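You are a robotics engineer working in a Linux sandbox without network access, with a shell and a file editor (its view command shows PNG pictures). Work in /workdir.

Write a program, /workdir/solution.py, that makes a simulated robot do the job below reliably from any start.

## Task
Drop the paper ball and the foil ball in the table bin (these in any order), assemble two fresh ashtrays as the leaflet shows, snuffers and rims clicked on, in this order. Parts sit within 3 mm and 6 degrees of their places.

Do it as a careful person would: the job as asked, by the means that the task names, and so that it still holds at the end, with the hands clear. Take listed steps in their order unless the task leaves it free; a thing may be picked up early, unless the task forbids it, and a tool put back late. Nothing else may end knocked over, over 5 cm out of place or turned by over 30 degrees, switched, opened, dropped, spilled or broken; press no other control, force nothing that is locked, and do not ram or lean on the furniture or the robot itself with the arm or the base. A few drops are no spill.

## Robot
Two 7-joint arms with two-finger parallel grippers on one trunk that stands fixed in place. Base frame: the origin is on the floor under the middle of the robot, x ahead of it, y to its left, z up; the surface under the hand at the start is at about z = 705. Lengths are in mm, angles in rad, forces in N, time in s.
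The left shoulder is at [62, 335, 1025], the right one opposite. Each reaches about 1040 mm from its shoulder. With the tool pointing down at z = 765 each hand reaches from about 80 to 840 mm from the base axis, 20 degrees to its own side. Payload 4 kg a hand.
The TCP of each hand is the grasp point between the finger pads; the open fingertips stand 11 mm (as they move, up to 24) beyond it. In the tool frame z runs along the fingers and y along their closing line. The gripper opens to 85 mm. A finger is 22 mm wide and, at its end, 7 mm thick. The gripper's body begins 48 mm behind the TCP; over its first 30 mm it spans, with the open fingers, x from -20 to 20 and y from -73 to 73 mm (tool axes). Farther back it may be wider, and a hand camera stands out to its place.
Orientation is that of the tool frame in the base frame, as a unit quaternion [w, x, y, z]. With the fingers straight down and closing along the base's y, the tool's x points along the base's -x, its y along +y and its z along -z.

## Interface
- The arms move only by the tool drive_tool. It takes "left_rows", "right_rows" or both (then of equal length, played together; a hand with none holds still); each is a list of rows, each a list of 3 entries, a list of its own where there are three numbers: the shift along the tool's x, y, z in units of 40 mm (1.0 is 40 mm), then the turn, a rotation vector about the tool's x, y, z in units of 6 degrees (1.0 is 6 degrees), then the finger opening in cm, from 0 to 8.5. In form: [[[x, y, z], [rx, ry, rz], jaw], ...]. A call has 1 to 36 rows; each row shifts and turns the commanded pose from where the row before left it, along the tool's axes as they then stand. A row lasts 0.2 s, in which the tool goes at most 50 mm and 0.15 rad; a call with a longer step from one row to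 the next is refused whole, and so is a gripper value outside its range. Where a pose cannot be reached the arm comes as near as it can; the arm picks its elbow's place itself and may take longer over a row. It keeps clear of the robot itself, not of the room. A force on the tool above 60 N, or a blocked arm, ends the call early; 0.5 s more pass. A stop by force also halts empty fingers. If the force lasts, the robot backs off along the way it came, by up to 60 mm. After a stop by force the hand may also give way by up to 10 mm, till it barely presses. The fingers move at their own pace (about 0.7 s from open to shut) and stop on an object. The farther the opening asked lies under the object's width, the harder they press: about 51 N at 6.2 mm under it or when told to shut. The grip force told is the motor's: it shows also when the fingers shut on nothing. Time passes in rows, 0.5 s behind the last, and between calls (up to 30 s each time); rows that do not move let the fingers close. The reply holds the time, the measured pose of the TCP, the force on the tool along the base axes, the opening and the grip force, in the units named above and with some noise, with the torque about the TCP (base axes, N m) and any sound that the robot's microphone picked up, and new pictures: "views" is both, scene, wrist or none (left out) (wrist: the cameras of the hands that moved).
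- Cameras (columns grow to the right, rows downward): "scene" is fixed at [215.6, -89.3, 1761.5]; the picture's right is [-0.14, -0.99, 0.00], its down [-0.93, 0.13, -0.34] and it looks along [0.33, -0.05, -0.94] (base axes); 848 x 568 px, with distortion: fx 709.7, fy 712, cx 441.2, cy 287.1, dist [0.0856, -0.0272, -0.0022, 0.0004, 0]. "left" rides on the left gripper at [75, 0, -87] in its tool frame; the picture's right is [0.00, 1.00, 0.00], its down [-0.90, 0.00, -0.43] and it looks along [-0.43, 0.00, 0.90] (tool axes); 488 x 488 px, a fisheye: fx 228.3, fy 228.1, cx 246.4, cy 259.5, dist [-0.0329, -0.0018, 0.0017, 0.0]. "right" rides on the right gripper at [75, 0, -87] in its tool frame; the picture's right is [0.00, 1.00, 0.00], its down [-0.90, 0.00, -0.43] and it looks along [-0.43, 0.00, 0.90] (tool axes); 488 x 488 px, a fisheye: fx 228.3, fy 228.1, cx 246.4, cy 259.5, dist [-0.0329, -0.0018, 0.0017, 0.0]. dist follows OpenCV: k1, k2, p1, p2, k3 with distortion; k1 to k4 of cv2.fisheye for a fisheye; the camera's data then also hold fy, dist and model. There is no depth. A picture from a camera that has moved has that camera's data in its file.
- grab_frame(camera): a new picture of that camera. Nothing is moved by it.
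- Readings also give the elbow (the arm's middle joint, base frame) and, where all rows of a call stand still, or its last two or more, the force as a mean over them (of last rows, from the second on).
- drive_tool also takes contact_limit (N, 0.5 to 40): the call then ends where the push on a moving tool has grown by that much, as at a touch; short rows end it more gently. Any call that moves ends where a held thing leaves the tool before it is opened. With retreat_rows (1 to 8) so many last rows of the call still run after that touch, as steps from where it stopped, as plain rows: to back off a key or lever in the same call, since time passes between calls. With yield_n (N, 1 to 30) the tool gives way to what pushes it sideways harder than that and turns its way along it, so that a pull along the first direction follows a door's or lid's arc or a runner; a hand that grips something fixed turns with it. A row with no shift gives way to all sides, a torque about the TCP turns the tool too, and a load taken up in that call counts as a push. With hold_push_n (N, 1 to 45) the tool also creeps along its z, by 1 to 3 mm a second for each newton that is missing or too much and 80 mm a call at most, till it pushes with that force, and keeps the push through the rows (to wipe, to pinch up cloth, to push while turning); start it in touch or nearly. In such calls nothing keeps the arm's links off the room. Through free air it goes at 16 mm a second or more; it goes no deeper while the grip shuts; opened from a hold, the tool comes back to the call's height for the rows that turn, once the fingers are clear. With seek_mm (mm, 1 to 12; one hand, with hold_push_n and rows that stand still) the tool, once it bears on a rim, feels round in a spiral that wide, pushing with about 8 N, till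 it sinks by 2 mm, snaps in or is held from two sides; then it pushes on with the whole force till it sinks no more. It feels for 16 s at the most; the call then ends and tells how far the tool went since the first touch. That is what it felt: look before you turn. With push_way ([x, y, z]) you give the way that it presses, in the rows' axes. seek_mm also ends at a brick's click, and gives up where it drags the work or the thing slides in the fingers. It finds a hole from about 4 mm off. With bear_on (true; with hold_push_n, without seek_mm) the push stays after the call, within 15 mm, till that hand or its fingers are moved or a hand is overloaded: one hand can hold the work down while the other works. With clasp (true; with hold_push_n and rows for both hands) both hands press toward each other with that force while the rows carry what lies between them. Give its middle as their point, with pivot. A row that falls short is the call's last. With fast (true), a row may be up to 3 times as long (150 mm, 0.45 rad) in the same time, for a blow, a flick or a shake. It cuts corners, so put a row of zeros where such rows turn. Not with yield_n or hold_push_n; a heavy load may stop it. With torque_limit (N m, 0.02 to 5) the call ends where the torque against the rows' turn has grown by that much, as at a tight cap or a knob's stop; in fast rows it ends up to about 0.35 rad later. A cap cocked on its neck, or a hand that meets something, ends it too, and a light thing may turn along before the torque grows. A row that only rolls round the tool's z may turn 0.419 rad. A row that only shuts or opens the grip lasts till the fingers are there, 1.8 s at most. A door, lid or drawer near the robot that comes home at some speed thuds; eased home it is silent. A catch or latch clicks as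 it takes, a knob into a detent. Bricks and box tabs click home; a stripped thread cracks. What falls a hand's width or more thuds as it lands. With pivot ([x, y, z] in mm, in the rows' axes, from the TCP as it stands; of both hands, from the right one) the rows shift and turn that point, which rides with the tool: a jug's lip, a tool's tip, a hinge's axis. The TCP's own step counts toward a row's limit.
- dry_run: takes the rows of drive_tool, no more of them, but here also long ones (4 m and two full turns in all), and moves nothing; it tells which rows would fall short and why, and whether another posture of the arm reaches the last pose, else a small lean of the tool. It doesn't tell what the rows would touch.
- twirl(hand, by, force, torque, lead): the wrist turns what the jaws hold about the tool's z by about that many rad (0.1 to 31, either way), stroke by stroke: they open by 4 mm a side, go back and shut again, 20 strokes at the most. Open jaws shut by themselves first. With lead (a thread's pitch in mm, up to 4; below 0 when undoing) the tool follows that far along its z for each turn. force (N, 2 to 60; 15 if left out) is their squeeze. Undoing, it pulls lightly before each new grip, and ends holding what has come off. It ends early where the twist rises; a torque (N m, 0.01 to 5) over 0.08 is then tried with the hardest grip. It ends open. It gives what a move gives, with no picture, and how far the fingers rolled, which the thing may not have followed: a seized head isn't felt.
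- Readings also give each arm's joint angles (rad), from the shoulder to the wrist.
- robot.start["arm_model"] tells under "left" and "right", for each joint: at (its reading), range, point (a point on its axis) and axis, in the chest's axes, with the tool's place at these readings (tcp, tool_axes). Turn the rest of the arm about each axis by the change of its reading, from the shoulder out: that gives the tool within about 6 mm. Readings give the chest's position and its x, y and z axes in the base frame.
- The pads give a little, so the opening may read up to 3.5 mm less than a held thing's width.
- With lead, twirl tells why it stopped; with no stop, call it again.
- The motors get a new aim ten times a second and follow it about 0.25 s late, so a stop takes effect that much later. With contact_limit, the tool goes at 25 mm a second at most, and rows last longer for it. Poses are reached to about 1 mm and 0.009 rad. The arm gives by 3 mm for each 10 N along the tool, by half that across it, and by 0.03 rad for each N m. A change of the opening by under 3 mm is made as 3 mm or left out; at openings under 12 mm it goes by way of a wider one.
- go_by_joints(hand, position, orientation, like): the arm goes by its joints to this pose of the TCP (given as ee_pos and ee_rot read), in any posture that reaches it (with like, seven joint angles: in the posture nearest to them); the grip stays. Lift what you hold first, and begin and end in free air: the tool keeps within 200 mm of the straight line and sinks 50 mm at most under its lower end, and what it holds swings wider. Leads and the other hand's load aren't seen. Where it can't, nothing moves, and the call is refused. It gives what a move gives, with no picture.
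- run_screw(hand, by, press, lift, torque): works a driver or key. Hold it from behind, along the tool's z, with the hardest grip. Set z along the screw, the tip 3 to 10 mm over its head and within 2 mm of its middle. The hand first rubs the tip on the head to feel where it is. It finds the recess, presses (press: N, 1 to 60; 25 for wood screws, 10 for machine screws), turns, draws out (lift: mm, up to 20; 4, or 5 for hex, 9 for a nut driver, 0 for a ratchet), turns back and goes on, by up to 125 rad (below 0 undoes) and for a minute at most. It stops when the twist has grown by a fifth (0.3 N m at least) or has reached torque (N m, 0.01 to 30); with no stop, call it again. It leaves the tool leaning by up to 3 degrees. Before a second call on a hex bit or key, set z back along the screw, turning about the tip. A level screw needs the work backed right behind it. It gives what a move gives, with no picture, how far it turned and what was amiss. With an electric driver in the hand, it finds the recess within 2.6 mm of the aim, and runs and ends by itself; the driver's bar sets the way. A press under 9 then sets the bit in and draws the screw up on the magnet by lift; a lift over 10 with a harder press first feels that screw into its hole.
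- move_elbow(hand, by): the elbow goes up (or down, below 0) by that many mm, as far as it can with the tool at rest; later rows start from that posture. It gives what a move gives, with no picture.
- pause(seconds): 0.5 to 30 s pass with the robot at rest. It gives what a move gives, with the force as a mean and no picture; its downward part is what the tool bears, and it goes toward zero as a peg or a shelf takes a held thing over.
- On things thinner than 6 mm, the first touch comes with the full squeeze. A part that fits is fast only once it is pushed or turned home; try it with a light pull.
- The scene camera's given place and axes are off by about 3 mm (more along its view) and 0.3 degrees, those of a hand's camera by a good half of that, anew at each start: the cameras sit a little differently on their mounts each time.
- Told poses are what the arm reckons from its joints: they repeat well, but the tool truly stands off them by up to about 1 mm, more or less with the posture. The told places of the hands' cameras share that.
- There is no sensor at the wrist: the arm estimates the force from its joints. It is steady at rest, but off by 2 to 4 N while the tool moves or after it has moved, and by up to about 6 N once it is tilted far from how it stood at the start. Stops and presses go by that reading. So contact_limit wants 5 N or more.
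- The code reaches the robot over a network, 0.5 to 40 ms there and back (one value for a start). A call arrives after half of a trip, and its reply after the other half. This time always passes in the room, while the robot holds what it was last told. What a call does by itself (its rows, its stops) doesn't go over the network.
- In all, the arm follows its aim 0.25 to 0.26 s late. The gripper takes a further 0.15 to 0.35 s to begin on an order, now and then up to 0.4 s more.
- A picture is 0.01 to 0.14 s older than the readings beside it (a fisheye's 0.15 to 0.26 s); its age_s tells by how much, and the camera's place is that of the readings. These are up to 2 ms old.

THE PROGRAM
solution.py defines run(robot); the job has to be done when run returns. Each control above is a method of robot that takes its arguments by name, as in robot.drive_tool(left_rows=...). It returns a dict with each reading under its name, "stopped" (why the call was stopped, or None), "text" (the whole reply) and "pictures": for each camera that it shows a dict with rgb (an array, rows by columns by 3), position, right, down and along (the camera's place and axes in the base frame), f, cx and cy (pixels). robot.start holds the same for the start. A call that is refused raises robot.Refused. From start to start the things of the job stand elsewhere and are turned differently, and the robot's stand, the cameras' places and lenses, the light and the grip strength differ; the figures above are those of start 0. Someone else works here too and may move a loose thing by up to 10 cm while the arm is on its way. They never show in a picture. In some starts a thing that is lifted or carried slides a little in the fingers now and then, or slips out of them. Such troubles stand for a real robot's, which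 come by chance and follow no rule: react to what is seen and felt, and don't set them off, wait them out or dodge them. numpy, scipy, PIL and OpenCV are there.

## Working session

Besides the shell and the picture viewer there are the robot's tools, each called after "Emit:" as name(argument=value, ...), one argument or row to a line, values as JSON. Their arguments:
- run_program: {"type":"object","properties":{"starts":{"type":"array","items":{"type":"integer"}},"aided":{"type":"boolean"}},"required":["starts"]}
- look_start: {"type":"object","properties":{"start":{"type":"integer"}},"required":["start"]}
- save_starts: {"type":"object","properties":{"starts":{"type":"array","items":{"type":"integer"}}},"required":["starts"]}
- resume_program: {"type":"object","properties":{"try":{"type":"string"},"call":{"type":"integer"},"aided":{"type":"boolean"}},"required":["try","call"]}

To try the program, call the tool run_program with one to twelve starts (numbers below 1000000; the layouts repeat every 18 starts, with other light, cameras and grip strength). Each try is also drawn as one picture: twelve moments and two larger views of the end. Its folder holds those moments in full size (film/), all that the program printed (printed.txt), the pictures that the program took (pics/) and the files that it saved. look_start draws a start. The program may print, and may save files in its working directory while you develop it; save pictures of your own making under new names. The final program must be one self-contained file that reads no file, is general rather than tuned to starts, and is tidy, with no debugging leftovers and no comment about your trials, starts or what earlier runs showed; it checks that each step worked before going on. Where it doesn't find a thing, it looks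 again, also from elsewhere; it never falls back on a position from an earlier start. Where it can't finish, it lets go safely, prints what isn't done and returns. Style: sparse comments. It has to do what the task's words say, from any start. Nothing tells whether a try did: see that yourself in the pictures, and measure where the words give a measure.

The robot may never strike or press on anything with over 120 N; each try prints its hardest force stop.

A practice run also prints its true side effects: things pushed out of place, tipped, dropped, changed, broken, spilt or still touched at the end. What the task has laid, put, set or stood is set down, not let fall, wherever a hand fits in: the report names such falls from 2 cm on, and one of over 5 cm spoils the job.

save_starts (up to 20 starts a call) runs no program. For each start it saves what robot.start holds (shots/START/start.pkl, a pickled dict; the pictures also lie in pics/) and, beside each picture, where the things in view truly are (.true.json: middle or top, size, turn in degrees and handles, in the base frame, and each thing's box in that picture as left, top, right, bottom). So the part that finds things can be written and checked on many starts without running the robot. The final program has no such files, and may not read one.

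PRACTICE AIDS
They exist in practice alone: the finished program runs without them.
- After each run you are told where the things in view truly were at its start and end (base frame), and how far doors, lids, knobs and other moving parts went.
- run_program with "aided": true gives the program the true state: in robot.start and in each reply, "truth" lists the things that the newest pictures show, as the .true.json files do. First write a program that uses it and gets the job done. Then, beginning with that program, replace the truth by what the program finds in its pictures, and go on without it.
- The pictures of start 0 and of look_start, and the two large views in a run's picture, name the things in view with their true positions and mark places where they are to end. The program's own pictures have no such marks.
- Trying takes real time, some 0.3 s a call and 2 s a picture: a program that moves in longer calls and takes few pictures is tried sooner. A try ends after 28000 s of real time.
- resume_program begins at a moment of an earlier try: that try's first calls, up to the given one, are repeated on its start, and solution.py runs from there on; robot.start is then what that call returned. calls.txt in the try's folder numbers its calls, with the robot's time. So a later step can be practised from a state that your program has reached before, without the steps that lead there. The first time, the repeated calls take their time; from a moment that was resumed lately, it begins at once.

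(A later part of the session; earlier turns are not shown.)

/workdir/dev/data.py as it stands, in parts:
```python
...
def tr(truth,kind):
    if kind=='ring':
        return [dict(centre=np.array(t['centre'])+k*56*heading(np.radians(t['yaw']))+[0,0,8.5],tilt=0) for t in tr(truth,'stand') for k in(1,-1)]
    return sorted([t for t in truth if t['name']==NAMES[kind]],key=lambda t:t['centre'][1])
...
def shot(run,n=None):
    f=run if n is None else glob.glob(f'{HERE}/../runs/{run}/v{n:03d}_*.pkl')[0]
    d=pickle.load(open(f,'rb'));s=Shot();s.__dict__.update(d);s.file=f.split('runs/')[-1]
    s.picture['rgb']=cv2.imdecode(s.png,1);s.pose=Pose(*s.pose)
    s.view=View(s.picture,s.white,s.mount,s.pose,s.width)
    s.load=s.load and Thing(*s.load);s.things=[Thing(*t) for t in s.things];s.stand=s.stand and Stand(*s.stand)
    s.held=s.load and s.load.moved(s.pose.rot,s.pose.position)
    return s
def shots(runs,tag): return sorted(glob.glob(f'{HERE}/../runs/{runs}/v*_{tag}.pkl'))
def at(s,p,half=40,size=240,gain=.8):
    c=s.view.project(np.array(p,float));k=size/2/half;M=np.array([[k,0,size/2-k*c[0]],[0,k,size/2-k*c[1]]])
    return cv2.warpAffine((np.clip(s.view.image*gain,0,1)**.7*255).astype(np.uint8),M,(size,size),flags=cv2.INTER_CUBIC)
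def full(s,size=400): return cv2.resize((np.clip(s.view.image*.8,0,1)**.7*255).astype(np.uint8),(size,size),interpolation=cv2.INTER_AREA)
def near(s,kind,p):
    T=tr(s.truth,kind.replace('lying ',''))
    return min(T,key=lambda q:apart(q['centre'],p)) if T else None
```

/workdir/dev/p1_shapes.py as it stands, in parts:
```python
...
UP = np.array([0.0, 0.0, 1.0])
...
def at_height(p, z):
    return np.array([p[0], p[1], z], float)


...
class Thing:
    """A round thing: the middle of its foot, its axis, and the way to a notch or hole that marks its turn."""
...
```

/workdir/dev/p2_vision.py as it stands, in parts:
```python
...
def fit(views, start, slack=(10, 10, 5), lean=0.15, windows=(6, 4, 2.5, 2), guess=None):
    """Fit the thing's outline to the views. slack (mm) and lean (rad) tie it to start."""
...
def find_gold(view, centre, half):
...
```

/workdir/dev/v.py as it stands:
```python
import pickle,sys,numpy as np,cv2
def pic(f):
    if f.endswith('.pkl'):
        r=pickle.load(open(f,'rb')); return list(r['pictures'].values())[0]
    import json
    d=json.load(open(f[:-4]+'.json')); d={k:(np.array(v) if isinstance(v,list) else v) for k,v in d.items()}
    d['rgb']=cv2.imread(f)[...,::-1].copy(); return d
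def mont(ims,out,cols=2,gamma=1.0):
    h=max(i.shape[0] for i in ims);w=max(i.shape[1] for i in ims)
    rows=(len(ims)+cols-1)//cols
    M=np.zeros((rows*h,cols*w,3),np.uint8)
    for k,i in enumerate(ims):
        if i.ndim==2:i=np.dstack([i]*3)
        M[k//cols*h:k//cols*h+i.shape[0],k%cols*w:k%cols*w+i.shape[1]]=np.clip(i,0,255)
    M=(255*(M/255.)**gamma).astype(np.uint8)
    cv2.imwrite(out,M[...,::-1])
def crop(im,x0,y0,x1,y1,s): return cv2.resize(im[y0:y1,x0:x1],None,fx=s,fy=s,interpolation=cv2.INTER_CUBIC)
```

Emit:
run_program(
  starts=[36,38,40,41,42,44,45,46,47,51],
  aided=true,
)

```text
start 36: the program ran to its end; ended at 731 s after 484 calls; force stops 0; side effects: none; picture: runs/009_start36/film.png
truly, at the start (base frame, mm): paper ball middle [677.0, -50.0, 720.0], turned -92.0 degrees; table bin middle [683.0, -288.0, 755.0], turned -87.0 degrees; foil ball middle [643.0, -178.0, 716.0], turned -17.0 degrees; ashtray stand middle [493.0, -90.0, 716.0], turned -81.0 degrees; steel dish middle [436.0, 141.0, 730.0], turned -92.0 degrees; black liner middle [577.0, 154.0, 731.0], turned 0.0 degrees; steel grate middle [558.0, 269.0, 720.0], turned -92.0 degrees; steel dish middle [440.0, -302.0, 730.0], turned -90.0 degrees; black liner middle [558.0, -302.0, 731.0], turned -90.0 degrees; steel grate middle [558.0, -434.0, 720.0], turned -90.0 degrees; brass snuffer middle [515.0, 87.0, 722.0], turned 88.0 degrees; notched rim middle [443.0, 273.0, 720.0], turned 178.0 degrees; brass snuffer middle [517.0, -513.0, 714.0], turned -4.0 degrees; notched rim middle [443.0, -434.0, 720.0], turned 180.0 degrees; green parts board middle [498.0, -368.0, 709.0], turned -90.0 degrees; green parts board middle [496.0, 205.0, 709.0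], turned -92.0 degrees
truly, at the end (base frame, mm): paper ball middle [695.0, -258.0, 720.0], turned 122.0 degrees; table bin middle [683.0, -288.0, 755.0], turned -87.0 degrees; foil ball middle [668.0, -309.0, 719.0], turned -65.0 degrees; ashtray stand middle [494.0, -89.0, 716.0], turned -82.0 degrees; steel dish middle [486.0, -34.0, 738.0], turned -120.0 degrees; black liner middle [485.0, -35.0, 743.0], turned -37.0 degrees; steel grate middle [485.0, -35.0, 748.0], turned -83.0 degrees; steel dish middle [503.0, -144.0, 738.0], turned -60.0 degrees; black liner middle [503.0, -143.0, 743.0], turned -40.0 degrees; steel grate middle [503.0, -143.0, 748.0], turned -81.0 degrees; brass snuffer middle [485.0, -35.0, 764.0], turned -7.0 degrees; notched rim middle [486.0, -34.0, 757.0], turned 162.0 degrees; brass snuffer middle [503.0, -143.0, 764.0], turned -139.0 degrees; notched rim middle [503.0, -144.0, 757.0], turned -77.0 degrees; green parts board middle [496.0, 205.0, 709.0], turned -92.0 degrees; green parts board middle [498.0, -368.0, 709.0], turned -90.0 degrees
76 MISHAP the foil ball is not where it was seen; 90 MISHAP the foil ball is not where it was seen; 103 MISHAP the foil ball is not where it was seen; 309 seek; 309 MISHAP the liner does not go into its place; 339 seek; 513 snap28; 531 MISHAP the snuffer slipped out; 531 STOP nd): the held thing left the tool; the commanded pose is now; 634 snap36; 683 snap36; 684 STOP and): the held thing left the tool; the commanded pose is no; 727 snap28; 728 STOP nd): the held thing left the tool; the commanded pose is now

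start 38: the program ran to its end; ended at 768 s after 500 calls; force stops 0; side effects: none; picture: runs/009_start38/film.png
truly, at the start (base frame, mm): paper ball middle [639.0, 138.0, 720.0], turned -98.0 degrees; table bin middle [629.0, -103.0, 755.0], turned -86.0 degrees; foil ball middle [591.0, 13.0, 716.0], turned -47.0 degrees; ashtray stand middle [480.0, 110.0, 716.0], turned -88.0 degrees; steel dish middle [372.0, 360.0, 730.0], turned 103.0 degrees; black liner middle [565.0, 299.0, 730.0], turned 169.0 degrees; steel grate middle [548.0, 410.0, 720.0], turned 163.0 degrees; steel dish middle [367.0, -92.0, 730.0], turned 54.0 degrees; black liner middle [508.0, -102.0, 731.0], turned -90.0 degrees; steel grate middle [508.0, -234.0, 720.0], turned -90.0 degrees; brass snuffer middle [390.0, 228.0, 714.0], turned 175.0 degrees; notched rim middle [424.0, 483.0, 720.0], turned 169.0 degrees; brass snuffer middle [489.0, -316.0, 714.0], turned 0.0 degrees; notched rim middle [393.0, -234.0, 720.0], turned 180.0 degrees; green parts board middle [448.0, -168.0, 709.0], turned -90.0 degrees; green parts board middle [448.0, 368.0, 709.0], turned -90.0 degrees
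truly, at the end (base frame, mm): paper ball middle [624.0, -95.0, 720.0], turned -129.0 degrees; table bin middle [629.0, -103.0, 755.0], turned -86.0 degrees; ashtray stand middle [480.0, 113.0, 716.0], turned -88.0 degrees; steel dish middle [477.0, 170.0, 738.0], turned 97.0 degrees; black liner middle [476.0, 170.0, 743.0], turned -141.0 degrees; steel grate middle [476.0, 170.0, 748.0], turned -178.0 degrees; steel dish middle [483.0, 58.0, 738.0], turned 77.0 degrees; black liner middle [483.0, 58.0, 743.0], turned -50.0 degrees; steel grate middle [483.0, 57.0, 748.0], turned -89.0 degrees; brass snuffer middle [391.0, 291.0, 722.0], turned -31.0 degrees; notched rim middle [424.0, 482.0, 720.0], turned 169.0 degrees; brass snuffer middle [483.0, 58.0, 764.0], turned 83.0 degrees; notched rim middle [393.0, -234.0, 720.0], turned 180.0 degrees; green parts board middle [448.0, -168.0, 709.0], turned -90.0 degrees; green parts board middle [448.0, 367.0, 709.0], turned -90.0 degrees; ashtray middle [648.0, -297.0, 724.0], turned -166.0 degrees
Stopped, as the snuffer does not go into its place. Not done: the left snuffer, the right rim, the left rim.
opped; 497 STOP nd): the held thing left the tool; the commanded pose is now; 497 MISHAP a move was stopped; 525 STOP and): the held thing left the tool; the commanded pose is no; 525 thud; 525 MISHAP a move was stopped; 551 STOP nd): the held thing left the tool; the commanded pose is now; 551 MISHAP a move was stopped; 595 seek; 595 MISHAP the snuffer does not go into its place; 622 seek; 622 MISHAP the snuffer does not go into its place; 661 STOP nd): it sank and bears again, or is held from two sides; the; 661 seek; 661 MISHAP the snuffer does not go into its place; 680 STOP nd): it sank and bears again, or is held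 from two sides; the; 680 seek; 680 MISHAP the snuffer does not go into its place; 729 seek; 729 MISHAP the snuffer does not go into its place; 750 STOP nd): it sank and bears again, or is held from two sides; the; 750 seek; 750 MISHAP the snuffer does not go into its place

start 40: the program ran to its end; ended at 528 s after 390 calls; force stops 0; side effects: none; picture: runs/009_start40/film.png
truly, at the start (base frame, mm): paper ball middle [744.0, 41.0, 720.0], turned -90.0 degrees; table bin middle [732.0, -162.0, 755.0], turned -91.0 degrees; foil ball middle [739.0, -30.0, 720.0], turned 25.0 degrees; ashtray stand middle [581.0, 8.0, 716.0], turned -93.0 degrees; steel dish middle [478.0, 212.0, 730.0], turned -90.0 degrees; black liner middle [624.0, 201.0, 731.0], turned -160.0 degrees; steel grate middle [648.0, 354.0, 719.0], turned -69.0 degrees; steel dish middle [490.0, -202.0, 730.0], turned -90.0 degrees; black liner middle [608.0, -202.0, 731.0], turned -90.0 degrees; steel grate middle [597.0, -390.0, 720.0], turned 85.0 degrees; brass snuffer middle [540.0, 278.0, 722.0], turned 180.0 degrees; notched rim middle [481.0, 344.0, 720.0], turned 180.0 degrees; brass snuffer middle [552.0, -268.0, 722.0], turned 180.0 degrees; notched rim middle [469.0, -372.0, 719.0], turned -180.0 degrees; green parts board middle [548.0, -268.0, 709.0], turned -90.0 degrees; green parts board middle [536.0, 278.0, 709.0], turned -90.0 degrees
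truly, at the end (base frame, mm): table bin middle [732.0, -162.0, 755.0], turned -91.0 degrees; ashtray stand middle [582.0, 8.0, 716.0], turned -93.0 degrees; steel dish middle [585.0, 64.0, 738.0], turned -142.0 degrees; black liner middle [586.0, 65.0, 743.0], turned 145.0 degrees; steel grate middle [585.0, 64.0, 748.0], turned -94.0 degrees; steel dish middle [579.0, -48.0, 738.0], turned -71.0 degrees; black liner middle [580.0, -47.0, 743.0], turned -39.0 degrees; steel grate middle [580.0, -47.0, 748.0], turned 85.0 degrees; brass snuffer middle [586.0, 65.0, 764.0], turned 124.0 degrees; notched rim middle [585.0, 64.0, 757.0], turned 147.0 degrees; brass snuffer middle [580.0, -47.0, 764.0], turned -144.0 degrees; notched rim middle [579.0, -48.0, 757.0], turned -93.0 degrees; green parts board middle [536.0, 278.0, 709.0], turned -90.0 degrees; green parts board middle [548.0, -268.0, 709.0], turned -90.0 degrees; ashtray middle [748.0, -397.0, 724.0], turned -166.0 degrees; paper scrap middle [754.0, -387.0, 715.0], its own corners [[761.0, -367.0, 717.0], [733.0, -383.0, 709.0], [748.0, -405.0, 710.0], [771.0, -388.0, 710.0]], 100% lying open
212 STOP and): it sank and bears again, or is held from two sides; th; 212 seek; 317 MISHAP the snuffer is not where it was seen; 355 snap20; 372 STOP nd): the held thing left the tool; the commanded pose is now; 372 MISHAP a move was stopped; 411 snap20; 458 snap45; 460 STOP and): the held thing left the tool; the commanded pose is no; 525 snap28; 525 STOP nd): the held thing left the tool; the commanded pose is now

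start 41: the program ran to its end; ended at 561 s after 388 calls; force stops 0; side effects: none; picture: runs/009_start41/film.png
truly, at the start (base frame, mm): paper ball middle [742.0, -91.0, 720.0], turned -90.0 degrees; table bin middle [734.0, -298.0, 755.0], turned -88.0 degrees; foil ball middle [756.0, -136.0, 720.0], turned 127.0 degrees; ashtray stand middle [573.0, -100.0, 716.0], turned -90.0 degrees; steel dish middle [490.0, 102.0, 730.0], turned -90.0 degrees; black liner middle [641.0, 121.0, 731.0], turned 162.0 degrees; steel grate middle [608.0, 290.0, 720.0], turned -5.0 degrees; steel dish middle [493.0, -315.0, 730.0], turned 20.0 degrees; black liner middle [617.0, -271.0, 731.0], turned 86.0 degrees; steel grate middle [608.0, -434.0, 720.0], turned -90.0 degrees; brass snuffer middle [461.0, 174.0, 722.0], turned -117.0 degrees; notched rim middle [489.0, 263.0, 720.0], turned -160.0 degrees; brass snuffer middle [633.0, -358.0, 722.0], turned -22.0 degrees; notched rim middle [462.0, -496.0, 718.0], turned -123.0 degrees; green parts board middle [548.0, -368.0, 709.0], turned -90.0 degrees; green parts board middle [548.0, 168.0, 709.0], turned -90.0 degrees
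truly, at the end (base frame, mm): paper ball middle [762.0, -310.0, 721.0], turned -90.0 degrees; table bin middle [734.0, -298.0, 755.0], turned -88.0 degrees; foil ball middle [729.0, -331.0, 720.0], turned -138.0 degrees; ashtray stand middle [576.0, -101.0, 716.0], turned -92.0 degrees; steel dish middle [579.0, -46.0, 738.0], turned -120.0 degrees; black liner middle [578.0, -47.0, 743.0], turned 123.0 degrees; steel grate middle [578.0, -47.0, 748.0], turned -91.0 degrees; steel dish middle [575.0, -157.0, 738.0], turned 61.0 degrees; black liner middle [574.0, -158.0, 743.0], turned 127.0 degrees; steel grate middle [574.0, -157.0, 748.0], turned -91.0 degrees; brass snuffer middle [578.0, -47.0, 764.0], turned -142.0 degrees; notched rim middle [579.0, -46.0, 757.0], turned 146.0 degrees; brass snuffer middle [574.0, -158.0, 764.0], turned 30.0 degrees; notched rim middle [575.0, -157.0, 757.0], turned -89.0 degrees; green parts board middle [548.0, 168.0, 709.0], turned -90.0 degrees; green parts board middle [548.0, -368.0, 709.0], turned -90.0 degrees
170 seek; 170 MISHAP the dish does not go into its place; 381 snap28; 399 STOP nd): the held thing left the tool; the commanded pose is now; 399 MISHAP a move was stopped; 441 snap36; 485 seek; 485 MISHAP the rim does not go into its place; 514 snap36; 515 STOP and): the held thing left the tool; the commanded pose is no; 558 snap20; 558 STOP nd): the held thing left the tool; the commanded pose is now

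start 42: the program ran to its end; ended at 304 s after 219 calls; force stops 0; side effects: none; picture: runs/009_start42/film.png
truly, at the start (base frame, mm): paper ball middle [639.0, 35.0, 720.0], turned -97.0 degrees; table bin middle [638.0, -185.0, 755.0], turned -90.0 degrees; foil ball middle [576.0, -89.0, 716.0], turned -28.0 degrees; ashtray stand middle [448.0, 16.0, 716.0], turned -97.0 degrees; steel dish middle [395.0, 215.0, 730.0], turned -87.0 degrees; black liner middle [512.0, 220.0, 731.0], turned -87.0 degrees; steel grate middle [509.0, 393.0, 720.0], turned -63.0 degrees; steel dish middle [358.0, -186.0, 730.0], turned 99.0 degrees; black liner middle [508.0, -202.0, 731.0], turned -90.0 degrees; steel grate middle [508.0, -334.0, 720.0], turned -90.0 degrees; brass snuffer middle [376.0, 282.0, 722.0], turned -80.0 degrees; notched rim middle [388.0, 389.0, 720.0], turned -7.0 degrees; brass snuffer middle [368.0, -296.0, 722.0], turned 2.0 degrees; notched rim middle [392.0, -387.0, 720.0], turned 156.0 degrees; green parts board middle [448.0, -268.0, 709.0], turned -90.0 degrees; green parts board middle [449.0, 283.0, 709.0], turned -87.0 degrees
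truly, at the end (base frame, mm): paper ball middle [654.0, -217.0, 720.0], turned -173.0 degrees; table bin middle [638.0, -185.0, 755.0], turned -90.0 degrees; ashtray stand middle [447.0, 15.0, 716.0], turned -100.0 degrees; steel dish middle [457.0, 70.0, 738.0], turned -138.0 degrees; black liner middle [512.0, 220.0, 731.0], turned -87.0 degrees; steel grate middle [509.0, 393.0, 720.0], turned -63.0 degrees; steel dish middle [438.0, -40.0, 738.0], turned 98.0 degrees; black liner middle [438.0, -40.0, 743.0], turned -40.0 degrees; steel grate middle [508.0, -334.0, 720.0], turned -90.0 degrees; brass snuffer middle [376.0, 282.0, 722.0], turned -80.0 degrees; notched rim middle [388.0, 389.0, 720.0], turned -7.0 degrees; brass snuffer middle [368.0, -296.0, 722.0], turned 2.0 degrees; notched rim middle [392.0, -387.0, 720.0], turned 156.0 degrees; green parts board middle [448.0, -268.0, 709.0], turned -90.0 degrees; green parts board middle [449.0, 283.0, 709.0], turned -87.0 degrees; ashtray middle [648.0, -397.0, 724.0], turned -166.0 degrees
Stopped, as the liner was not found. Not done: the right liner, the left liner, the right grate, the left grate, the right snuffer, the left snuffer, the right rim, the left rim.
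166 seek

start 44: the program ran to its end; ended at 372 s after 278 calls; force stops 0; side effects: used dish was pushed out of place; picture: runs/009_start44/film.png
truly, at the start (base frame, mm): paper ball middle [530.0, -97.0, 720.0], turned -91.0 degrees; table bin middle [588.0, -285.0, 755.0], turned -90.0 degrees; foil ball middle [505.0, -161.0, 720.0], turned -105.0 degrees; ashtray stand middle [379.0, -99.0, 716.0], turned -91.0 degrees; steel dish middle [340.0, 102.0, 730.0], turned -90.0 degrees; black liner middle [458.0, 102.0, 731.0], turned -90.0 degrees; steel grate middle [489.0, 213.0, 720.0], turned -143.0 degrees; steel dish middle [335.0, -285.0, 730.0], turned -15.0 degrees; black liner middle [458.0, -302.0, 731.0], turned -90.0 degrees; steel grate middle [458.0, -434.0, 720.0], turned -90.0 degrees; brass snuffer middle [402.0, 168.0, 722.0], turned 180.0 degrees; notched rim middle [343.0, 234.0, 720.0], turned 180.0 degrees; brass snuffer middle [402.0, -368.0, 722.0], turned 180.0 degrees; notched rim middle [343.0, -434.0, 720.0], turned 180.0 degrees; green parts board middle [398.0, -368.0, 709.0], turned -90.0 degrees; paper scrap middle [604.0, -487.0, 715.0], its own corners [[611.0, -467.0, 717.0], [583.0, -483.0, 709.0], [598.0, -504.0, 710.0], [621.0, -488.0, 710.0]], 100% lying open
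truly, at the end (base frame, mm): paper ball middle [589.0, -224.0, 821.0], turned -73.0 degrees; table bin middle [598.0, -304.0, 755.0], turned -90.0 degrees; foil ball middle [576.0, -302.0, 821.0], turned -98.0 degrees; ashtray stand middle [379.0, -99.0, 716.0], turned -91.0 degrees; steel dish middle [340.0, 102.0, 730.0], turned -90.0 degrees; black liner middle [458.0, 102.0, 731.0], turned -90.0 degrees; steel grate middle [489.0, 213.0, 720.0], turned -143.0 degrees; steel dish middle [335.0, -285.0, 730.0], turned -15.0 degrees; black liner middle [458.0, -302.0, 731.0], turned -90.0 degrees; steel grate middle [458.0, -434.0, 720.0], turned -90.0 degrees; brass snuffer middle [402.0, 168.0, 722.0], turned 180.0 degrees; notched rim middle [343.0, 234.0, 720.0], turned 180.0 degrees; brass snuffer middle [402.0, -368.0, 722.0], turned 180.0 degrees; notched rim middle [343.0, -434.0, 720.0], turned 180.0 degrees; green parts board middle [398.0, -368.0, 709.0], turned -90.0 degrees; green parts board middle [398.0, 168.0, 709.0], turned -90.0 degrees
Stopped, as the foil ball was not found. Not done: the foil ball in the bin, the paper ball in the bin, the right dish, the left dish, the right liner, the left liner, the right grate, the left grate, the right snuffer, the left snuffer, the right rim, the left rim.
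97 MISHAP the bin is not where it was seen; 105 MISHAP the bin is not where it was seen; 113 MISHAP the bin is not where it was seen; 123 MISHAP the bin is not where it was seen; 135 MISHAP the foil ball did not get into the bin; 148 MISHAP the foil ball did not get into the bin; 157 MISHAP the bin is not where it was seen; 167 MISHAP the bin is not where it was seen; 177 MISHAP the bin is not where it was seen; 186 MISHAP the bin is not where it was seen; 197 MISHAP the bin is not where it was seen; 208 MISHAP the bin is not where it was seen; 218 MISHAP the bin is not where it was seen; 230 MISHAP the foil ball did not get into the bin; 240 MISHAP the bin is not where it was seen; 249 MISHAP the bin is not where it was seen; 258 MISHAP the bin is not where it was seen; 270 MISHAP the foil ball did not get into the bin; 280 MISHAP the foil ball slipped out

start 45: the program ran to its end; ended at 498 s after 350 calls; force stops 0; side effects: none; picture: runs/009_start45/film.png
truly, at the start (base frame, mm): paper ball middle [723.0, -37.0, 720.0], turned -79.0 degrees; table bin middle [738.0, -235.0, 755.0], turned -90.0 degrees; foil ball middle [718.0, -93.0, 720.0], turned 50.0 degrees; ashtray stand middle [572.0, -44.0, 716.0], turned -94.0 degrees; steel dish middle [482.0, 148.0, 730.0], turned -89.0 degrees; black liner middle [618.0, 166.0, 731.0], turned 18.0 degrees; steel grate middle [650.0, 314.0, 719.0], turned -37.0 degrees; steel dish middle [490.0, -252.0, 730.0], turned -90.0 degrees; black liner middle [624.0, -226.0, 731.0], turned -79.0 degrees; steel grate middle [608.0, -384.0, 720.0], turned -90.0 degrees; brass snuffer middle [492.0, 221.0, 722.0], turned -100.0 degrees; notched rim middle [483.0, 319.0, 720.0], turned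 -81.0 degrees; brass snuffer middle [626.0, -301.0, 722.0], turned 150.0 degrees; notched rim middle [493.0, -384.0, 720.0], turned 180.0 degrees; green parts board middle [548.0, -318.0, 709.0], turned -90.0 degrees; green parts board middle [539.0, 215.0, 709.0], turned -89.0 degrees
truly, at the end (base frame, mm): paper ball middle [763.0, -247.0, 721.0], turned -133.0 degrees; table bin middle [738.0, -235.0, 755.0], turned -90.0 degrees; foil ball middle [754.0, -207.0, 719.0], turned -55.0 degrees; ashtray stand middle [573.0, -45.0, 716.0], turned -94.0 degrees; steel dish middle [578.0, 11.0, 738.0], turned -129.0 degrees; black liner middle [578.0, 10.0, 743.0], turned -32.0 degrees; steel grate middle [578.0, 10.0, 748.0], turned -94.0 degrees; steel dish middle [569.0, -100.0, 738.0], turned -54.0 degrees; black liner middle [570.0, -100.0, 743.0], turned -25.0 degrees; steel grate middle [570.0, -100.0, 748.0], turned -91.0 degrees; brass snuffer middle [578.0, 10.0, 764.0], turned -151.0 degrees; notched rim middle [578.0, 11.0, 757.0], turned -92.0 degrees; brass snuffer middle [570.0, -100.0, 764.0], turned -157.0 degrees; notched rim middle [569.0, -100.0, 757.0], turned -95.0 degrees; green parts board middle [548.0, -318.0, 709.0], turned -90.0 degrees; green parts board middle [539.0, 215.0, 709.0], turned -89.0 degrees
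212 STOP and): it sank and bears again, or is held from two sides; th; 212 seek; 349 snap20; 388 snap36; 432 seek; 451 STOP and): the held thing left the tool; the commanded pose is no; 451 snap36; 494 snap36; 495 STOP nd): the held thing left the tool; the commanded pose is now

start 46: the program ran to its end; ended at 556 s after 385 calls; force stops 0; side effects: none; picture: runs/009_start46/film.png
truly, at the start (base frame, mm): paper ball middle [738.0, 89.0, 720.0], turned -71.0 degrees; table bin middle [727.0, -145.0, 755.0], turned -90.0 degrees; foil ball middle [674.0, -41.0, 716.0], turned -80.0 degrees; ashtray stand middle [529.0, 44.0, 716.0], turned 52.0 degrees; steel dish middle [454.0, 265.0, 730.0], turned 95.0 degrees; black liner middle [604.0, 257.0, 731.0], turned -94.0 degrees; steel grate middle [614.0, 388.0, 720.0], turned -94.0 degrees; steel dish middle [490.0, -152.0, 730.0], turned -90.0 degrees; black liner middle [608.0, -152.0, 731.0], turned -90.0 degrees; steel grate middle [608.0, -284.0, 720.0], turned -90.0 degrees; brass snuffer middle [632.0, 468.0, 714.0], turned 0.0 degrees; notched rim middle [475.0, 434.0, 719.0], turned 109.0 degrees; brass snuffer middle [490.0, -230.0, 722.0], turned -38.0 degrees; notched rim middle [476.0, -312.0, 720.0], turned 103.0 degrees; green parts board middle [548.0, -218.0, 709.0], turned -90.0 degrees; green parts board middle [549.0, 327.0, 709.0], turned -94.0 degrees
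truly, at the end (base frame, mm): paper ball middle [739.0, -158.0, 720.0], turned 45.0 degrees; table bin middle [727.0, -145.0, 755.0], turned -90.0 degrees; foil ball middle [704.0, -123.0, 720.0], turned 108.0 degrees; ashtray stand middle [529.0, 44.0, 716.0], turned 52.0 degrees; steel dish middle [565.0, 87.0, 738.0], turned 32.0 degrees; black liner middle [565.0, 87.0, 743.0], turned -156.0 degrees; steel grate middle [565.0, 87.0, 748.0], turned -129.0 degrees; steel dish middle [496.0, -1.0, 738.0], turned -69.0 degrees; black liner middle [496.0, 0.0, 743.0], turned -61.0 degrees; steel grate middle [496.0, 0.0, 748.0], turned -127.0 degrees; brass snuffer middle [565.0, 87.0, 764.0], turned -149.0 degrees; notched rim middle [565.0, 87.0, 757.0], turned -10.0 degrees; brass snuffer middle [496.0, 0.0, 764.0], turned -19.0 degrees; notched rim middle [496.0, -1.0, 757.0], turned 113.0 degrees; green parts board middle [549.0, 327.0, 709.0], turned -94.0 degrees; green parts board middle [548.0, -218.0, 709.0], turned -90.0 degrees
110 STOP and): the held thing left the tool; the commanded pose is no; 358 snap20; 459 snap36; 503 snap28; 504 STOP and): the held thing left the tool; the commanded pose is no; 552 snap36; 553 STOP nd): the held thing left the tool; the commanded pose is now

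start 47: the program ran to its end; ended at 742 s after 440 calls; force stops 0; side effects: none; picture: runs/009_start47/film.png
truly, at the start (base frame, mm): paper ball middle [676.0, 68.0, 720.0], turned -94.0 degrees; table bin middle [680.0, -143.0, 755.0], turned -95.0 degrees; foil ball middle [707.0, 12.0, 720.0], turned -109.0 degrees; ashtray stand middle [514.0, 44.0, 716.0], turned -85.0 degrees; steel dish middle [426.0, 229.0, 730.0], turned -13.0 degrees; black liner middle [590.0, 321.0, 731.0], turned 75.0 degrees; steel grate middle [558.0, 447.0, 719.0], turned 113.0 degrees; steel dish middle [440.0, -152.0, 730.0], turned -90.0 degrees; black liner middle [558.0, -152.0, 731.0], turned -90.0 degrees; steel grate middle [558.0, -284.0, 720.0], turned -90.0 degrees; brass snuffer middle [565.0, 170.0, 714.0], turned 160.0 degrees; notched rim middle [416.0, 441.0, 718.0], turned 120.0 degrees; brass snuffer middle [502.0, -218.0, 722.0], turned 180.0 degrees; notched rim middle [412.0, -293.0, 720.0], turned -116.0 degrees; green parts board middle [498.0, -218.0, 709.0], turned -90.0 degrees; green parts board middle [498.0, 318.0, 709.0], turned -90.0 degrees
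truly, at the end (base frame, mm): table bin middle [680.0, -143.0, 755.0], turned -95.0 degrees; ashtray stand middle [512.0, 46.0, 716.0], turned -85.0 degrees; steel dish middle [507.0, 102.0, 738.0], turned 18.0 degrees; black liner middle [508.0, 103.0, 743.0], turned -171.0 degrees; steel grate middle [508.0, 103.0, 748.0], turned -98.0 degrees; steel dish middle [518.0, -10.0, 738.0], turned -58.0 degrees; black liner middle [519.0, -10.0, 743.0], turned -50.0 degrees; steel grate middle [519.0, -9.0, 748.0], turned -86.0 degrees; brass snuffer middle [437.0, 242.0, 722.0], turned -66.0 degrees; notched rim middle [416.0, 441.0, 718.0], turned 120.0 degrees; brass snuffer middle [519.0, -10.0, 764.0], turned -129.0 degrees; notched rim middle [412.0, -293.0, 720.0], turned -116.0 degrees; green parts board middle [498.0, 318.0, 709.0], turned -90.0 degrees; green parts board middle [498.0, -218.0, 709.0], turned -90.0 degrees; ashtray middle [698.0, -347.0, 724.0], turned -166.0 degrees; paper scrap middle [704.0, -337.0, 715.0], its own corners [[711.0, -317.0, 717.0], [683.0, -333.0, 709.0], [698.0, -354.0, 710.0], [721.0, -338.0, 710.0]], 100% lying open
Stopped, as the snuffer does not go into its place. Not done: the left snuffer, the right rim, the left rim.
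353 snap28; 432 seek; 432 MISHAP the snuffer does not go into its place; 459 seek; 459 MISHAP the snuffer does not go into its place; 506 seek; 506 MISHAP the snuffer does not go into its place; 531 seek; 531 MISHAP the snuffer does not go into its place; 581 seek; 581 MISHAP the snuffer does not go into its place; 608 seek; 608 MISHAP the snuffer does not go into its place; 657 seek; 657 MISHAP the snuffer does not go into its place; 684 seek; 684 MISHAP the snuffer does not go into its place; 724 STOP nd): it sank and bears again, or is held from two sides; the; 724 seek; 724 MISHAP the snuffer does not go into its place

start 51: the program ran to its end; ended at 294 s after 218 calls; force stops 0; side effects: none; picture: runs/009_start51/film.png
truly, at the start (base frame, mm): paper ball middle [559.0, 10.0, 720.0], turned -101.0 degrees; table bin middle [574.0, -200.0, 755.0], turned -93.0 degrees; foil ball middle [647.0, 19.0, 716.0], turned 167.0 degrees; ashtray stand middle [400.0, 4.0, 716.0], turned -90.0 degrees; steel dish middle [340.0, 202.0, 730.0], turned -90.0 degrees; black liner middle [458.0, 202.0, 731.0], turned -90.0 degrees; steel grate middle [505.0, 314.0, 720.0], turned 160.0 degrees; steel dish middle [336.0, -190.0, 730.0], turned -91.0 degrees; black liner middle [454.0, -191.0, 731.0], turned -91.0 degrees; steel grate middle [452.0, -323.0, 720.0], turned -91.0 degrees; brass snuffer middle [437.0, 410.0, 714.0], turned -5.0 degrees; notched rim middle [328.0, 331.0, 720.0], turned -68.0 degrees; brass snuffer middle [368.0, -273.0, 722.0], turned -140.0 degrees; notched rim middle [316.0, -386.0, 718.0], turned -3.0 degrees; green parts board middle [393.0, -256.0, 709.0], turned -91.0 degrees; paper scrap middle [604.0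, -387.0, 715.0], its own corners [[611.0, -367.0, 717.0], [583.0, -383.0, 709.0], [598.0, -404.0, 710.0], [621.0, -388.0, 710.0]], 100% lying open
truly, at the end (base frame, mm): paper ball middle [593.0, -192.0, 721.0], turned 18.0 degrees; table bin middle [574.0, -200.0, 755.0], turned -93.0 degrees; foil ball middle [548.0, -221.0, 720.0], turned -45.0 degrees; ashtray stand middle [400.0, 4.0, 716.0], turned -90.0 degrees; steel dish middle [400.0, 60.0, 738.0], turned -130.0 degrees; black liner middle [458.0, 202.0, 731.0], turned -90.0 degrees; steel grate middle [505.0, 314.0, 720.0], turned 160.0 degrees; steel dish middle [400.0, -52.0, 738.0], turned -59.0 degrees; black liner middle [401.0, -51.0, 743.0], turned -41.0 degrees; steel grate middle [452.0, -323.0, 720.0], turned -91.0 degrees; brass snuffer middle [437.0, 410.0, 714.0], turned -5.0 degrees; notched rim middle [328.0, 331.0, 720.0], turned -68.0 degrees; brass snuffer middle [368.0, -273.0, 722.0], turned -140.0 degrees; notched rim middle [316.0, -386.0, 718.0], turned -3.0 degrees; green parts board middle [398.0, 268.0, 709.0], turned -90.0 degrees; green parts board middle [393.0, -256.0, 709.0], turned -91.0 degrees
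Stopped, as the liner was not found. Not done: the right liner, the left liner, the right grate, the left grate, the right snuffer, the left snuffer, the right rim, the left rim.
```

```bash
cd /workdir/dev && python3 - <<'P'
import json,glob
T=json.load(open(glob.glob('../shots/10/pics/*scene.true.json')[0]))
print(type(T), T.keys() if isinstance(T,dict) else '')
T=T if isinstance(T,list) else T['things']
for t in T:
    if 'rim' in t['name'] or 'stand' in t['name']: print(t)
from data import *
ims=[]
for r in ('009_start46','009_start45'):
    f=shots(r,'tune_camera')
    for k in (0,1,2):
        s=shot(f[k]);ims.append(at(s,s.stand.middle,170,440,1.2))
mont(ims,'../view/b.png',3)
P
```

```text
<class 'dict'> dict_keys(['time_s', 'things'])
{'name': 'ashtray stand', 'centre': [529.0, 44.0, 716.0], 'size': [226.0, 114.0, 23.0], 'yaw': 52.0, 'tilt': 0, 'foot_top_z': [705.0, 728.0], 'box': [396, 252, 508, 346]}
{'name': 'notched rim', 'centre': [475.0, 433.0, 719.0], 'size': [95.0, 95.0, 15.0], 'yaw': 109.0, 'tilt': 8, 'foot_top_z': [703.0, 735.0], 'box': [371, 464, 422, 519]}
{'name': 'notched rim', 'centre': [476.0, -312.0, 720.0], 'size': [95.0, 95.0, 15.0], 'yaw': 103.0, 'tilt': 0, 'foot_top_z': [713.0, 728.0], 'box': [522, 146, 566, 188]}
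```

View /workdir/view/b.png

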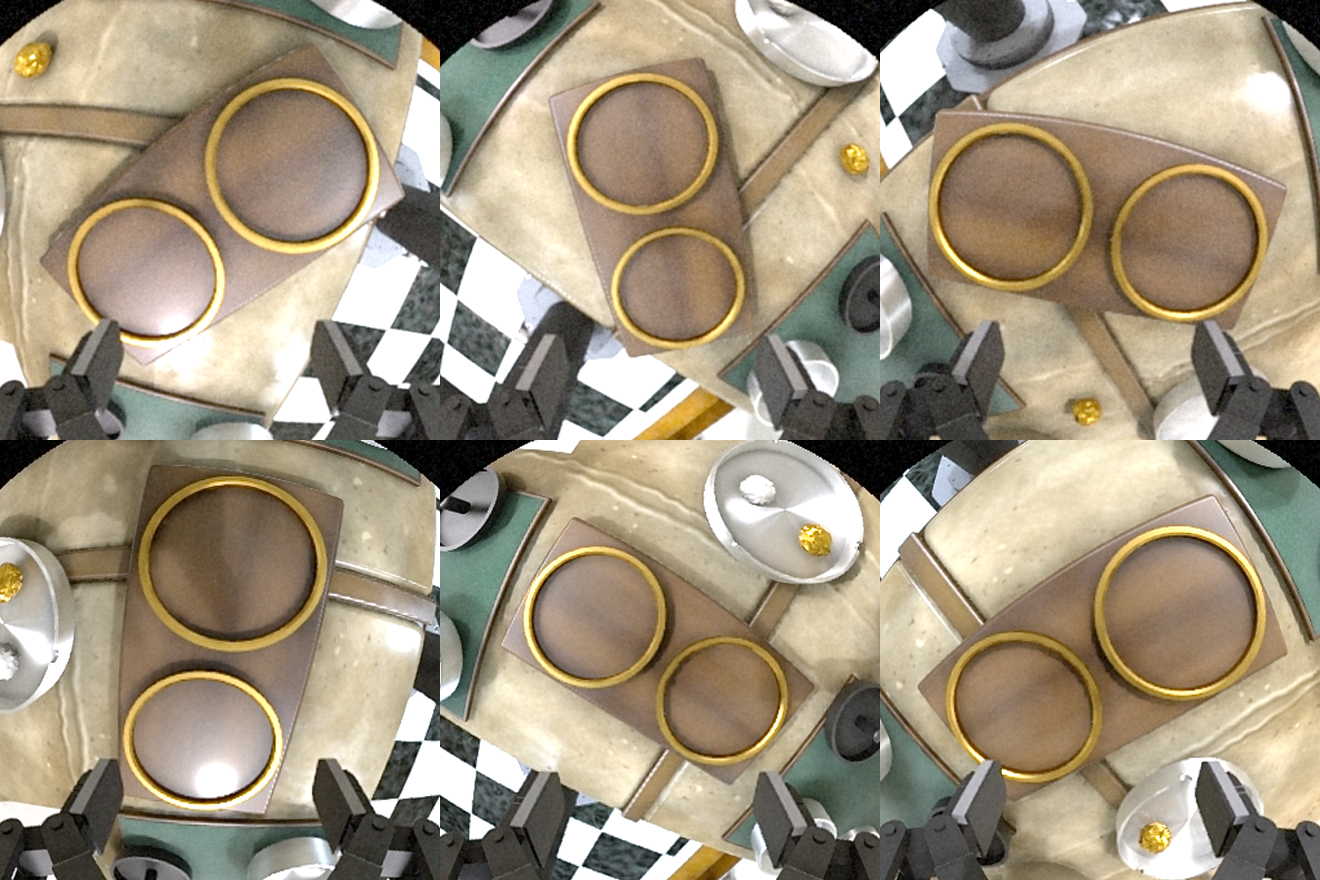

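```bash
cd /workdir/dev && awk '$1>60 && $1<98' ../runs/009_start44/log.txt | grep -v "known [dlgrsb]" | cut -c1-170; python3 - <<'P'
from data import *
ims=[]
for n in (11,12,13):
    s=shot('009_start44',n);ims.append(full(s,440))
    print(n,[ (t['name'][:7],t['centre'],t.get('tilt')) for t in s.truth if t['name'] in('paper ball','foil ball','shallow used ashtray','table bin')],[(t.middle,round(t.score,2)) for t in s.things if t.kind=='tray'])
for f in shots('009_start36','pick_ball')[:3]:
    s=shot(f);ims.append(full(s,440));b=[t for t in s.things if t.kind=='foil ball'][-1]
    print(b.middle,tr(s.truth,'foil ball')[0]['centre'],[(t.kind,t.middle,t.score) for t in find_gold(s.view,b.middle,30)])
mont(ims,'../view/b.png',3)
P
```

```text
  63.7 c33  look 10 survey left [375.9 189.8 991.2] yaw -10 twist 0.32 [ 0.5  0.1  0.1  2.2 -0.   0.8 -0.3]
  66.1 c34  known tray [ 528.7 -120.7  716.7] tilt 0.0 sc 0.78
  66.1 c34  known paper ball [531.8 -94.  719. ] tilt 0.0 sc 1.05 ERR [ 1.8  3.  -1. ] true tilt 0 yaw -91.0
  66.1 c34  known foil ball [ 503.6 -159.2  719. ] tilt 0.0 sc 1.03 ERR [-1.4  1.8 -1. ] true tilt 0 yaw -105.0
  69.8 c37  look 11 locate right [ 504.5 -162.7  892.8] yaw 10 twist -0.25 [ 0.1  0.6 -0.5  2.   0.5  0.6 -0.7]
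  69.8 c37 located foil ball [ 505.1 -161.1  719. ] tilt 0.0 sc 1.03 ERR [ 0.1 -0.1 -1. ] true tilt 0 yaw -105.0
  69.8 c37  choose pick_ball cost 13.6 [ 505.1 -161.1  734.5] [ -0.   0.   0. -30.]
  69.8 c37  choose pick_ball cost 13.3 [ 508.6 -155.   734.5] [-0.  0.  0. 60.]
  76.2 c42  look 12 pick_ball right [ 567.8 -200.8  878.2] yaw -30 twist -0.90 [ 0.2  0.7 -0.3  1.7  0.3  0.7 -1.1]
  78.0 c43  grip 46.0 46.4 0.1
  81.3 c44  feel False [ 504.9 -160.4  734.6] left [-0.2  0.7  0.1] F [-1.1 -0.2  1.9] None
  87.2 c45  grip 22.5 27.5 23.0
  91.1 c49  look 13 locate right [ 586.4 -287.   946.6] yaw -10 twist -0.31 [-0.2  0.6 -0.4  1.7  0.3  0.9 -0.6]
  93.8 c52  look 14 locate right [ 594.9 -307.9  947.9] yaw -10 twist -0.27 [-0.2  0.6 -0.4  1.7  0.3  0.9 -0.5]
  93.8 c52 located bin [ 597.1 -304.4  753.5] tilt 0.0 sc 0.55 ERR [-0.9 -0.4 -1.5] true tilt 0 yaw -90.0
  96.6 c55  look 15 bin_ball right [ 669.  -320.1  935.8] yaw -10 twist -0.23 [-0.2  0.8 -0.4  1.4  0.3  1.  -0.5]
  96.6 c55 MISHAP the bin is not where it was seen
11 [('paper b', [530.0, -97.0, 720.0], 0), ('table b', [588.0, -285.0, 755.0], 0), ('foil ba', [505.0, -161.0, 720.0], 0), ('shallow', [530.0, -123.0, 717.0], 0)] [(array([ 528.71, -120.74,  716.67]), np.float64(0.78))]
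12 [('paper b', [530.0, -97.0, 720.0], 0), ('table b', [588.0, -285.0, 755.0], 0), ('foil ba', [505.0, -161.0, 720.0], 0), ('shallow', [530.0, -123.0, 717.0], 0)] [(array([ 528.71, -120.74,  716.67]), np.float64(0.78))]
13 [('paper b', [524.0, -183.0, 811.0], 17), ('table b', [598.0, -304.0, 755.0], 0), ('foil ba', [516.0, -271.0, 841.0], 8), ('shallow', [527.0, -228.0, 821.0], 17)] [(array([ 528.71, -120.74,  716.67]), np.float64(0.78))]
[ 642.66 -178.63  716.5 ] [734.0, -209.0, 717.0] []
[ 734.24 -209.61  716.5 ] [734.0, -209.0, 717.0] []
[ 733.92 -209.25  716.5 ] [734.0, -209.0, 717.0] []
```

View /workdir/view/b.png

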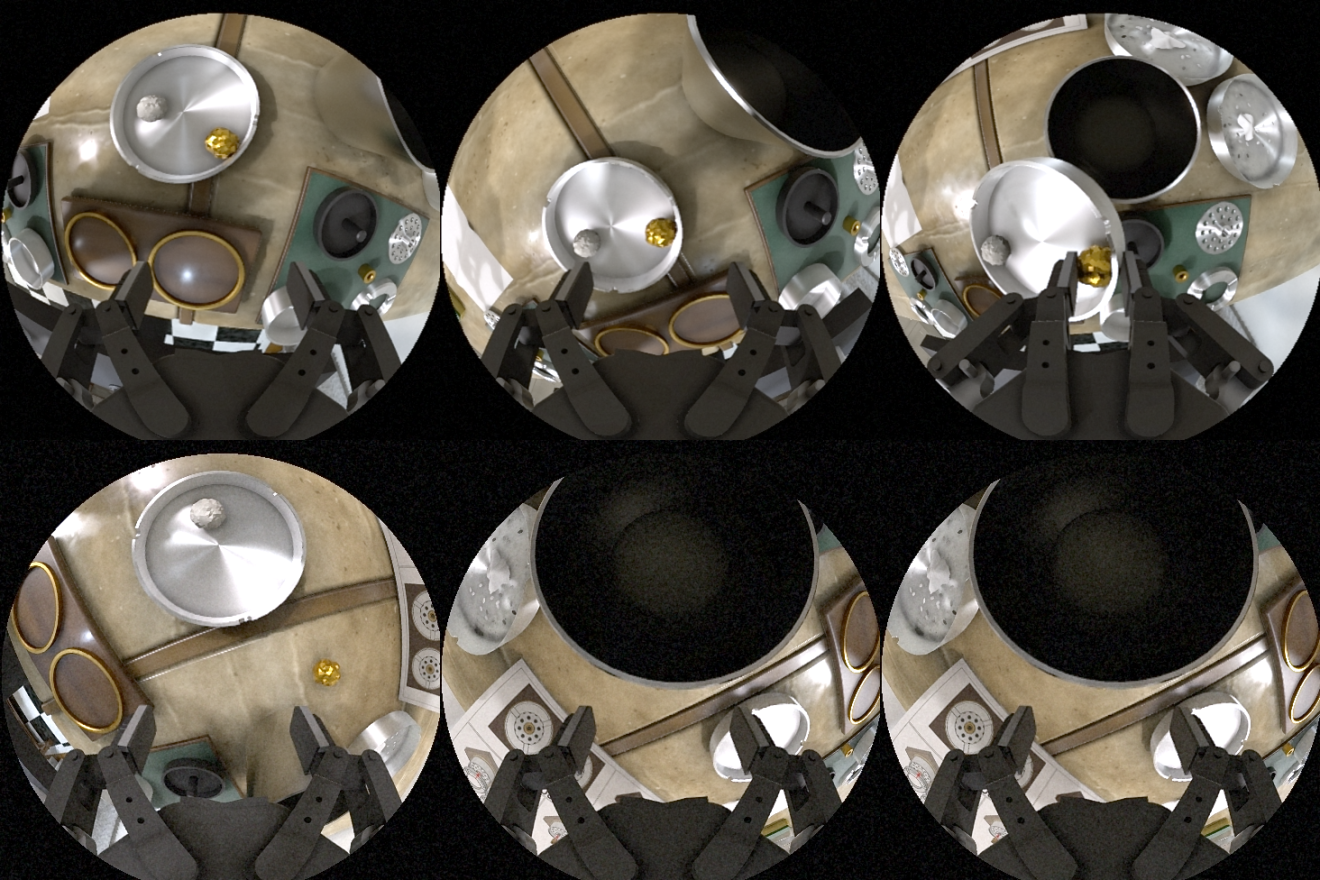

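```bash
cd /workdir/dev && grep -h -E "narrow|located lying" ../runs/009_start{36,38,46,47}/log.txt | cut -c1-140;  awk '$1>395 && $1<436' ../runs/009_start47/log.txt | grep -v " look" | cut -c1-170; python3 - <<'P'
from data import *
ims=[]
for r in ('009_start42','009_start51'):
    s=shot(shots(r,'seated')[-1]);p=s.stand.rings[1].foot;ims.append(at(s,p+30*UP,90,300))
    w=fit([s.view],Thing('seated dish',p),(10,10,5),.02);t=fit([s.view],Thing('liner',at_height(w.foot,725)),(5,5,5),.02,(4,2.5,2));print(w.foot,w.score,t.foot,t.score)
for r in ('009_start38','009_start47'):
    for f in shots(r,'top_end')[-2:]:
        s=shot(f);q=near(s,'snuffer',s.view.position);ims.append(at(s,q['centre'],25,300))
    s=shot(shots(r,'locate')[-1]);q=near(s,'snuffer',s.view.position);ims.append(at(s,q['centre'],25,300));print(q)
mont(ims,'../view/b.png',4)
P
```

```text
 414.0 c267 located lying snuffer [ 516.2 -512.6  719. ] tilt 90.0 sc 0.86 ERR [-0.8  0.4  5. ] true tilt 90 yaw -4.0
 419.8 c273 narrow -0.21 [0.1 1.  0. ]
 419.8 c273 narrow 0.34 [-0.1 -1.  -0. ]
 443.0 c288 located lying snuffer [ 504.6 -440.2  719. ] tilt 90.0 sc 1.01 ERR [-2.4  0.8 -3. ] true tilt 90 yaw 60.0
 450.3 c294 narrow 0.39 [ 0.9 -0.5  0. ]
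 450.3 c294 narrow -0.52 [-0.9  0.5 -0. ]
 538.2 c354 located lying snuffer [537.9  51.6 719. ] tilt 90.0 sc 0.96 ERR [ 0.9 -0.4  5. ] true tilt 90 yaw -73.0
 544.7 c360 narrow -0.34 [1.  0.3 0. ]
 544.7 c360 narrow 0.57 [-1.  -0.3 -0. ]
 563.5 c371 located lying snuffer [493.5 202.4 719. ] tilt 90.0 sc 0.93 ERR [ 0.5 -0.6 -3. ] true tilt 90 yaw 0.0
 569.2 c377 narrow -1.26 [0. 1. 0.]
 569.2 c377 narrow -0.09 [-0. -1. -0.]
 315.6 c227 located lying snuffer [ 489.9 -316.6  719. ] tilt 90.0 sc 0.94 ERR [ 0.9 -0.6  5. ] true tilt 90 yaw 0.0
 321.1 c233 narrow 0.86 [ 0. -1.  0.]
 321.1 c233 narrow 0.14 [-0.  1. -0.]
 346.6 c247 located lying snuffer [ 508.7 -241.7  719. ] tilt 90.0 sc 1.00 ERR [ 0.7  1.3 -3. ] true tilt 90 yaw -150.0
 352.3 c253 narrow -0.64 [ 0.5 -0.9  0. ]
 352.3 c253 narrow -0.23 [-0.5  0.9 -0. ]
 423.4 c298 located lying snuffer [390.2 228.2 719. ] tilt 90.0 sc 0.94 ERR [0.2 0.2 5. ] true tilt 90 yaw 175.0
 429.6 c304 narrow -0.41 [ 0.1  1.  -0. ]
 429.6 c304 narrow 0.46 [-0.1 -1.   0. ]
 448.7 c319 located lying snuffer [377.7 415.2 719. ] tilt 90.0 sc 0.99 ERR [ 0.7 -0.8 -3. ] true tilt 90 yaw -158.0
 456.6 c325 narrow -0.73 [ 0.4 -0.9  0. ]
 456.6 c325 narrow -0.10 [-0.4  0.9 -0. ]
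 505.2 c355 located lying snuffer [475.2 338.4 719. ] tilt 90.0 sc 1.01 ERR [-0.8 -1.6 -3. ] true tilt 90 yaw 139.0
 511.0 c361 narrow 0.19 [0.7 0.7 0. ]
 511.0 c361 narrow -0.75 [-0.7 -0.7 -0. ]
 534.5 c374 located lying snuffer [489.8 447.7 719. ] tilt 90.0 sc 0.94 ERR [ 0.8  0.7 -3. ] true tilt 90 yaw -4.0
 540.1 c380 narrow -0.61 [ 0.1  1.  -0. ]
 540.1 c380 narrow 0.22 [-0.1 -1.   0. ]
 365.4 c258 located lying snuffer [632.6 466.8 719. ] tilt 90.0 sc 0.95 ERR [ 0.6 -1.2  5. ] true tilt 90 yaw 0.0
 371.3 c264 narrow 0.93 [0.1 1.  0. ]
 371.3 c264 narrow -0.32 [-0.1 -1.  -0. ]
 392.0 c276 located lying snuffer [555.8 406.2 719. ] tilt 90.0 sc 1.02 ERR [-1.2 -0.8 -3. ] true tilt 90 yaw -60.0
 399.2 c282 narrow 0.06 [0.9 0.5 0. ]
 399.2 c282 narrow -0.37 [-0.9 -0.5 -0. ]
 361.0 c255 located lying snuffer [565.5 169.4 719. ] tilt 90.0 sc 1.00 ERR [ 0.5 -0.6  5. ] true tilt 90 yaw 160.0
 366.8 c261 narrow 0.05 [ 0.6  0.8 -0. ]
 366.8 c261 narrow -0.63 [-0.6 -0.8  0. ]
 399.0 c275 located snuffer [548.8 238.5 718. ] tilt 0.0 sc 0.96 ERR [-0.2  0.5 -4. ] true tilt 180 yaw -64.0
 401.4 c278 measured snuffer [548.8 238.5 722. ] tilt 0.0 sc 1.00 ERR [-0.2  0.5  0. ] true tilt 180 yaw -64.0
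 405.2 c280  feel False [548.7 238.3 739.9] left [-0.1 -0.2 -0.9] F [ 1.3  0.  -0.1] None
 406.9 c281  grip 10.0 19.2 42.3
 407.7 c282  choose place_part cost 18.5 [510.4  99.9 783.4] [ -0.   0.   0. -50.]
 410.4 c285 load [ -0.6   0.  -26.4] [1.9 0. ] snuffer [455.6 165.  779.5] tilt 1.8 sc 0.83 ERR [-0.4 -0.   0.5] true tilt 180 yaw -94.0
 410.4 c285 seat [509.8  99.9 755. ] [-0.6 -0.  34. ] angle -85.4
 414.8 c288  feel True [509.4 100.6 787.8] left [-0.2  0.5 13.1] F [-0.4  0.2  0.3] foot 761.4
 431.9 c289  push 8 [507.3, 99.7, 787.5] [3.8 2.8 6.3]
 431.9 c289 SEEK 67, 2.059, 0.105, 0.796, -0.028] | right_elbow: [174.1, -371.2, 1428.0] | left joints allow a turn about the tool's z of: [3.491, -4.363] | the left tool
 431.9 c289 MISHAP the snuffer does not go into its place
 434.4 c291  choose place_part cost 20.3 [510.2 100.2 782.7] [ -1.4  -1.2   0.  -50. ]
[438.11 -40.45 720.74] 1.0 [437.56 -41.87 731.91] 0.6833333333333333
[401.03 -51.42 721.04] 1.0 [399.91 -52.24 732.17] 0.7416666666666667
{'name': 'brass snuffer', 'centre': [510.0, 289.0, 722.0], 'size': [20.0, 19.0, 18.0], 'yaw': -30.0, 'tilt': 180, 'foot_top_z': [713.0, 731.0]}
{'name': 'brass snuffer', 'centre': [434.0, 238.0, 722.0], 'size': [20.0, 19.0, 18.0], 'yaw': -66.0, 'tilt': 180, 'foot_top_z': [713.0, 731.0]}
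```

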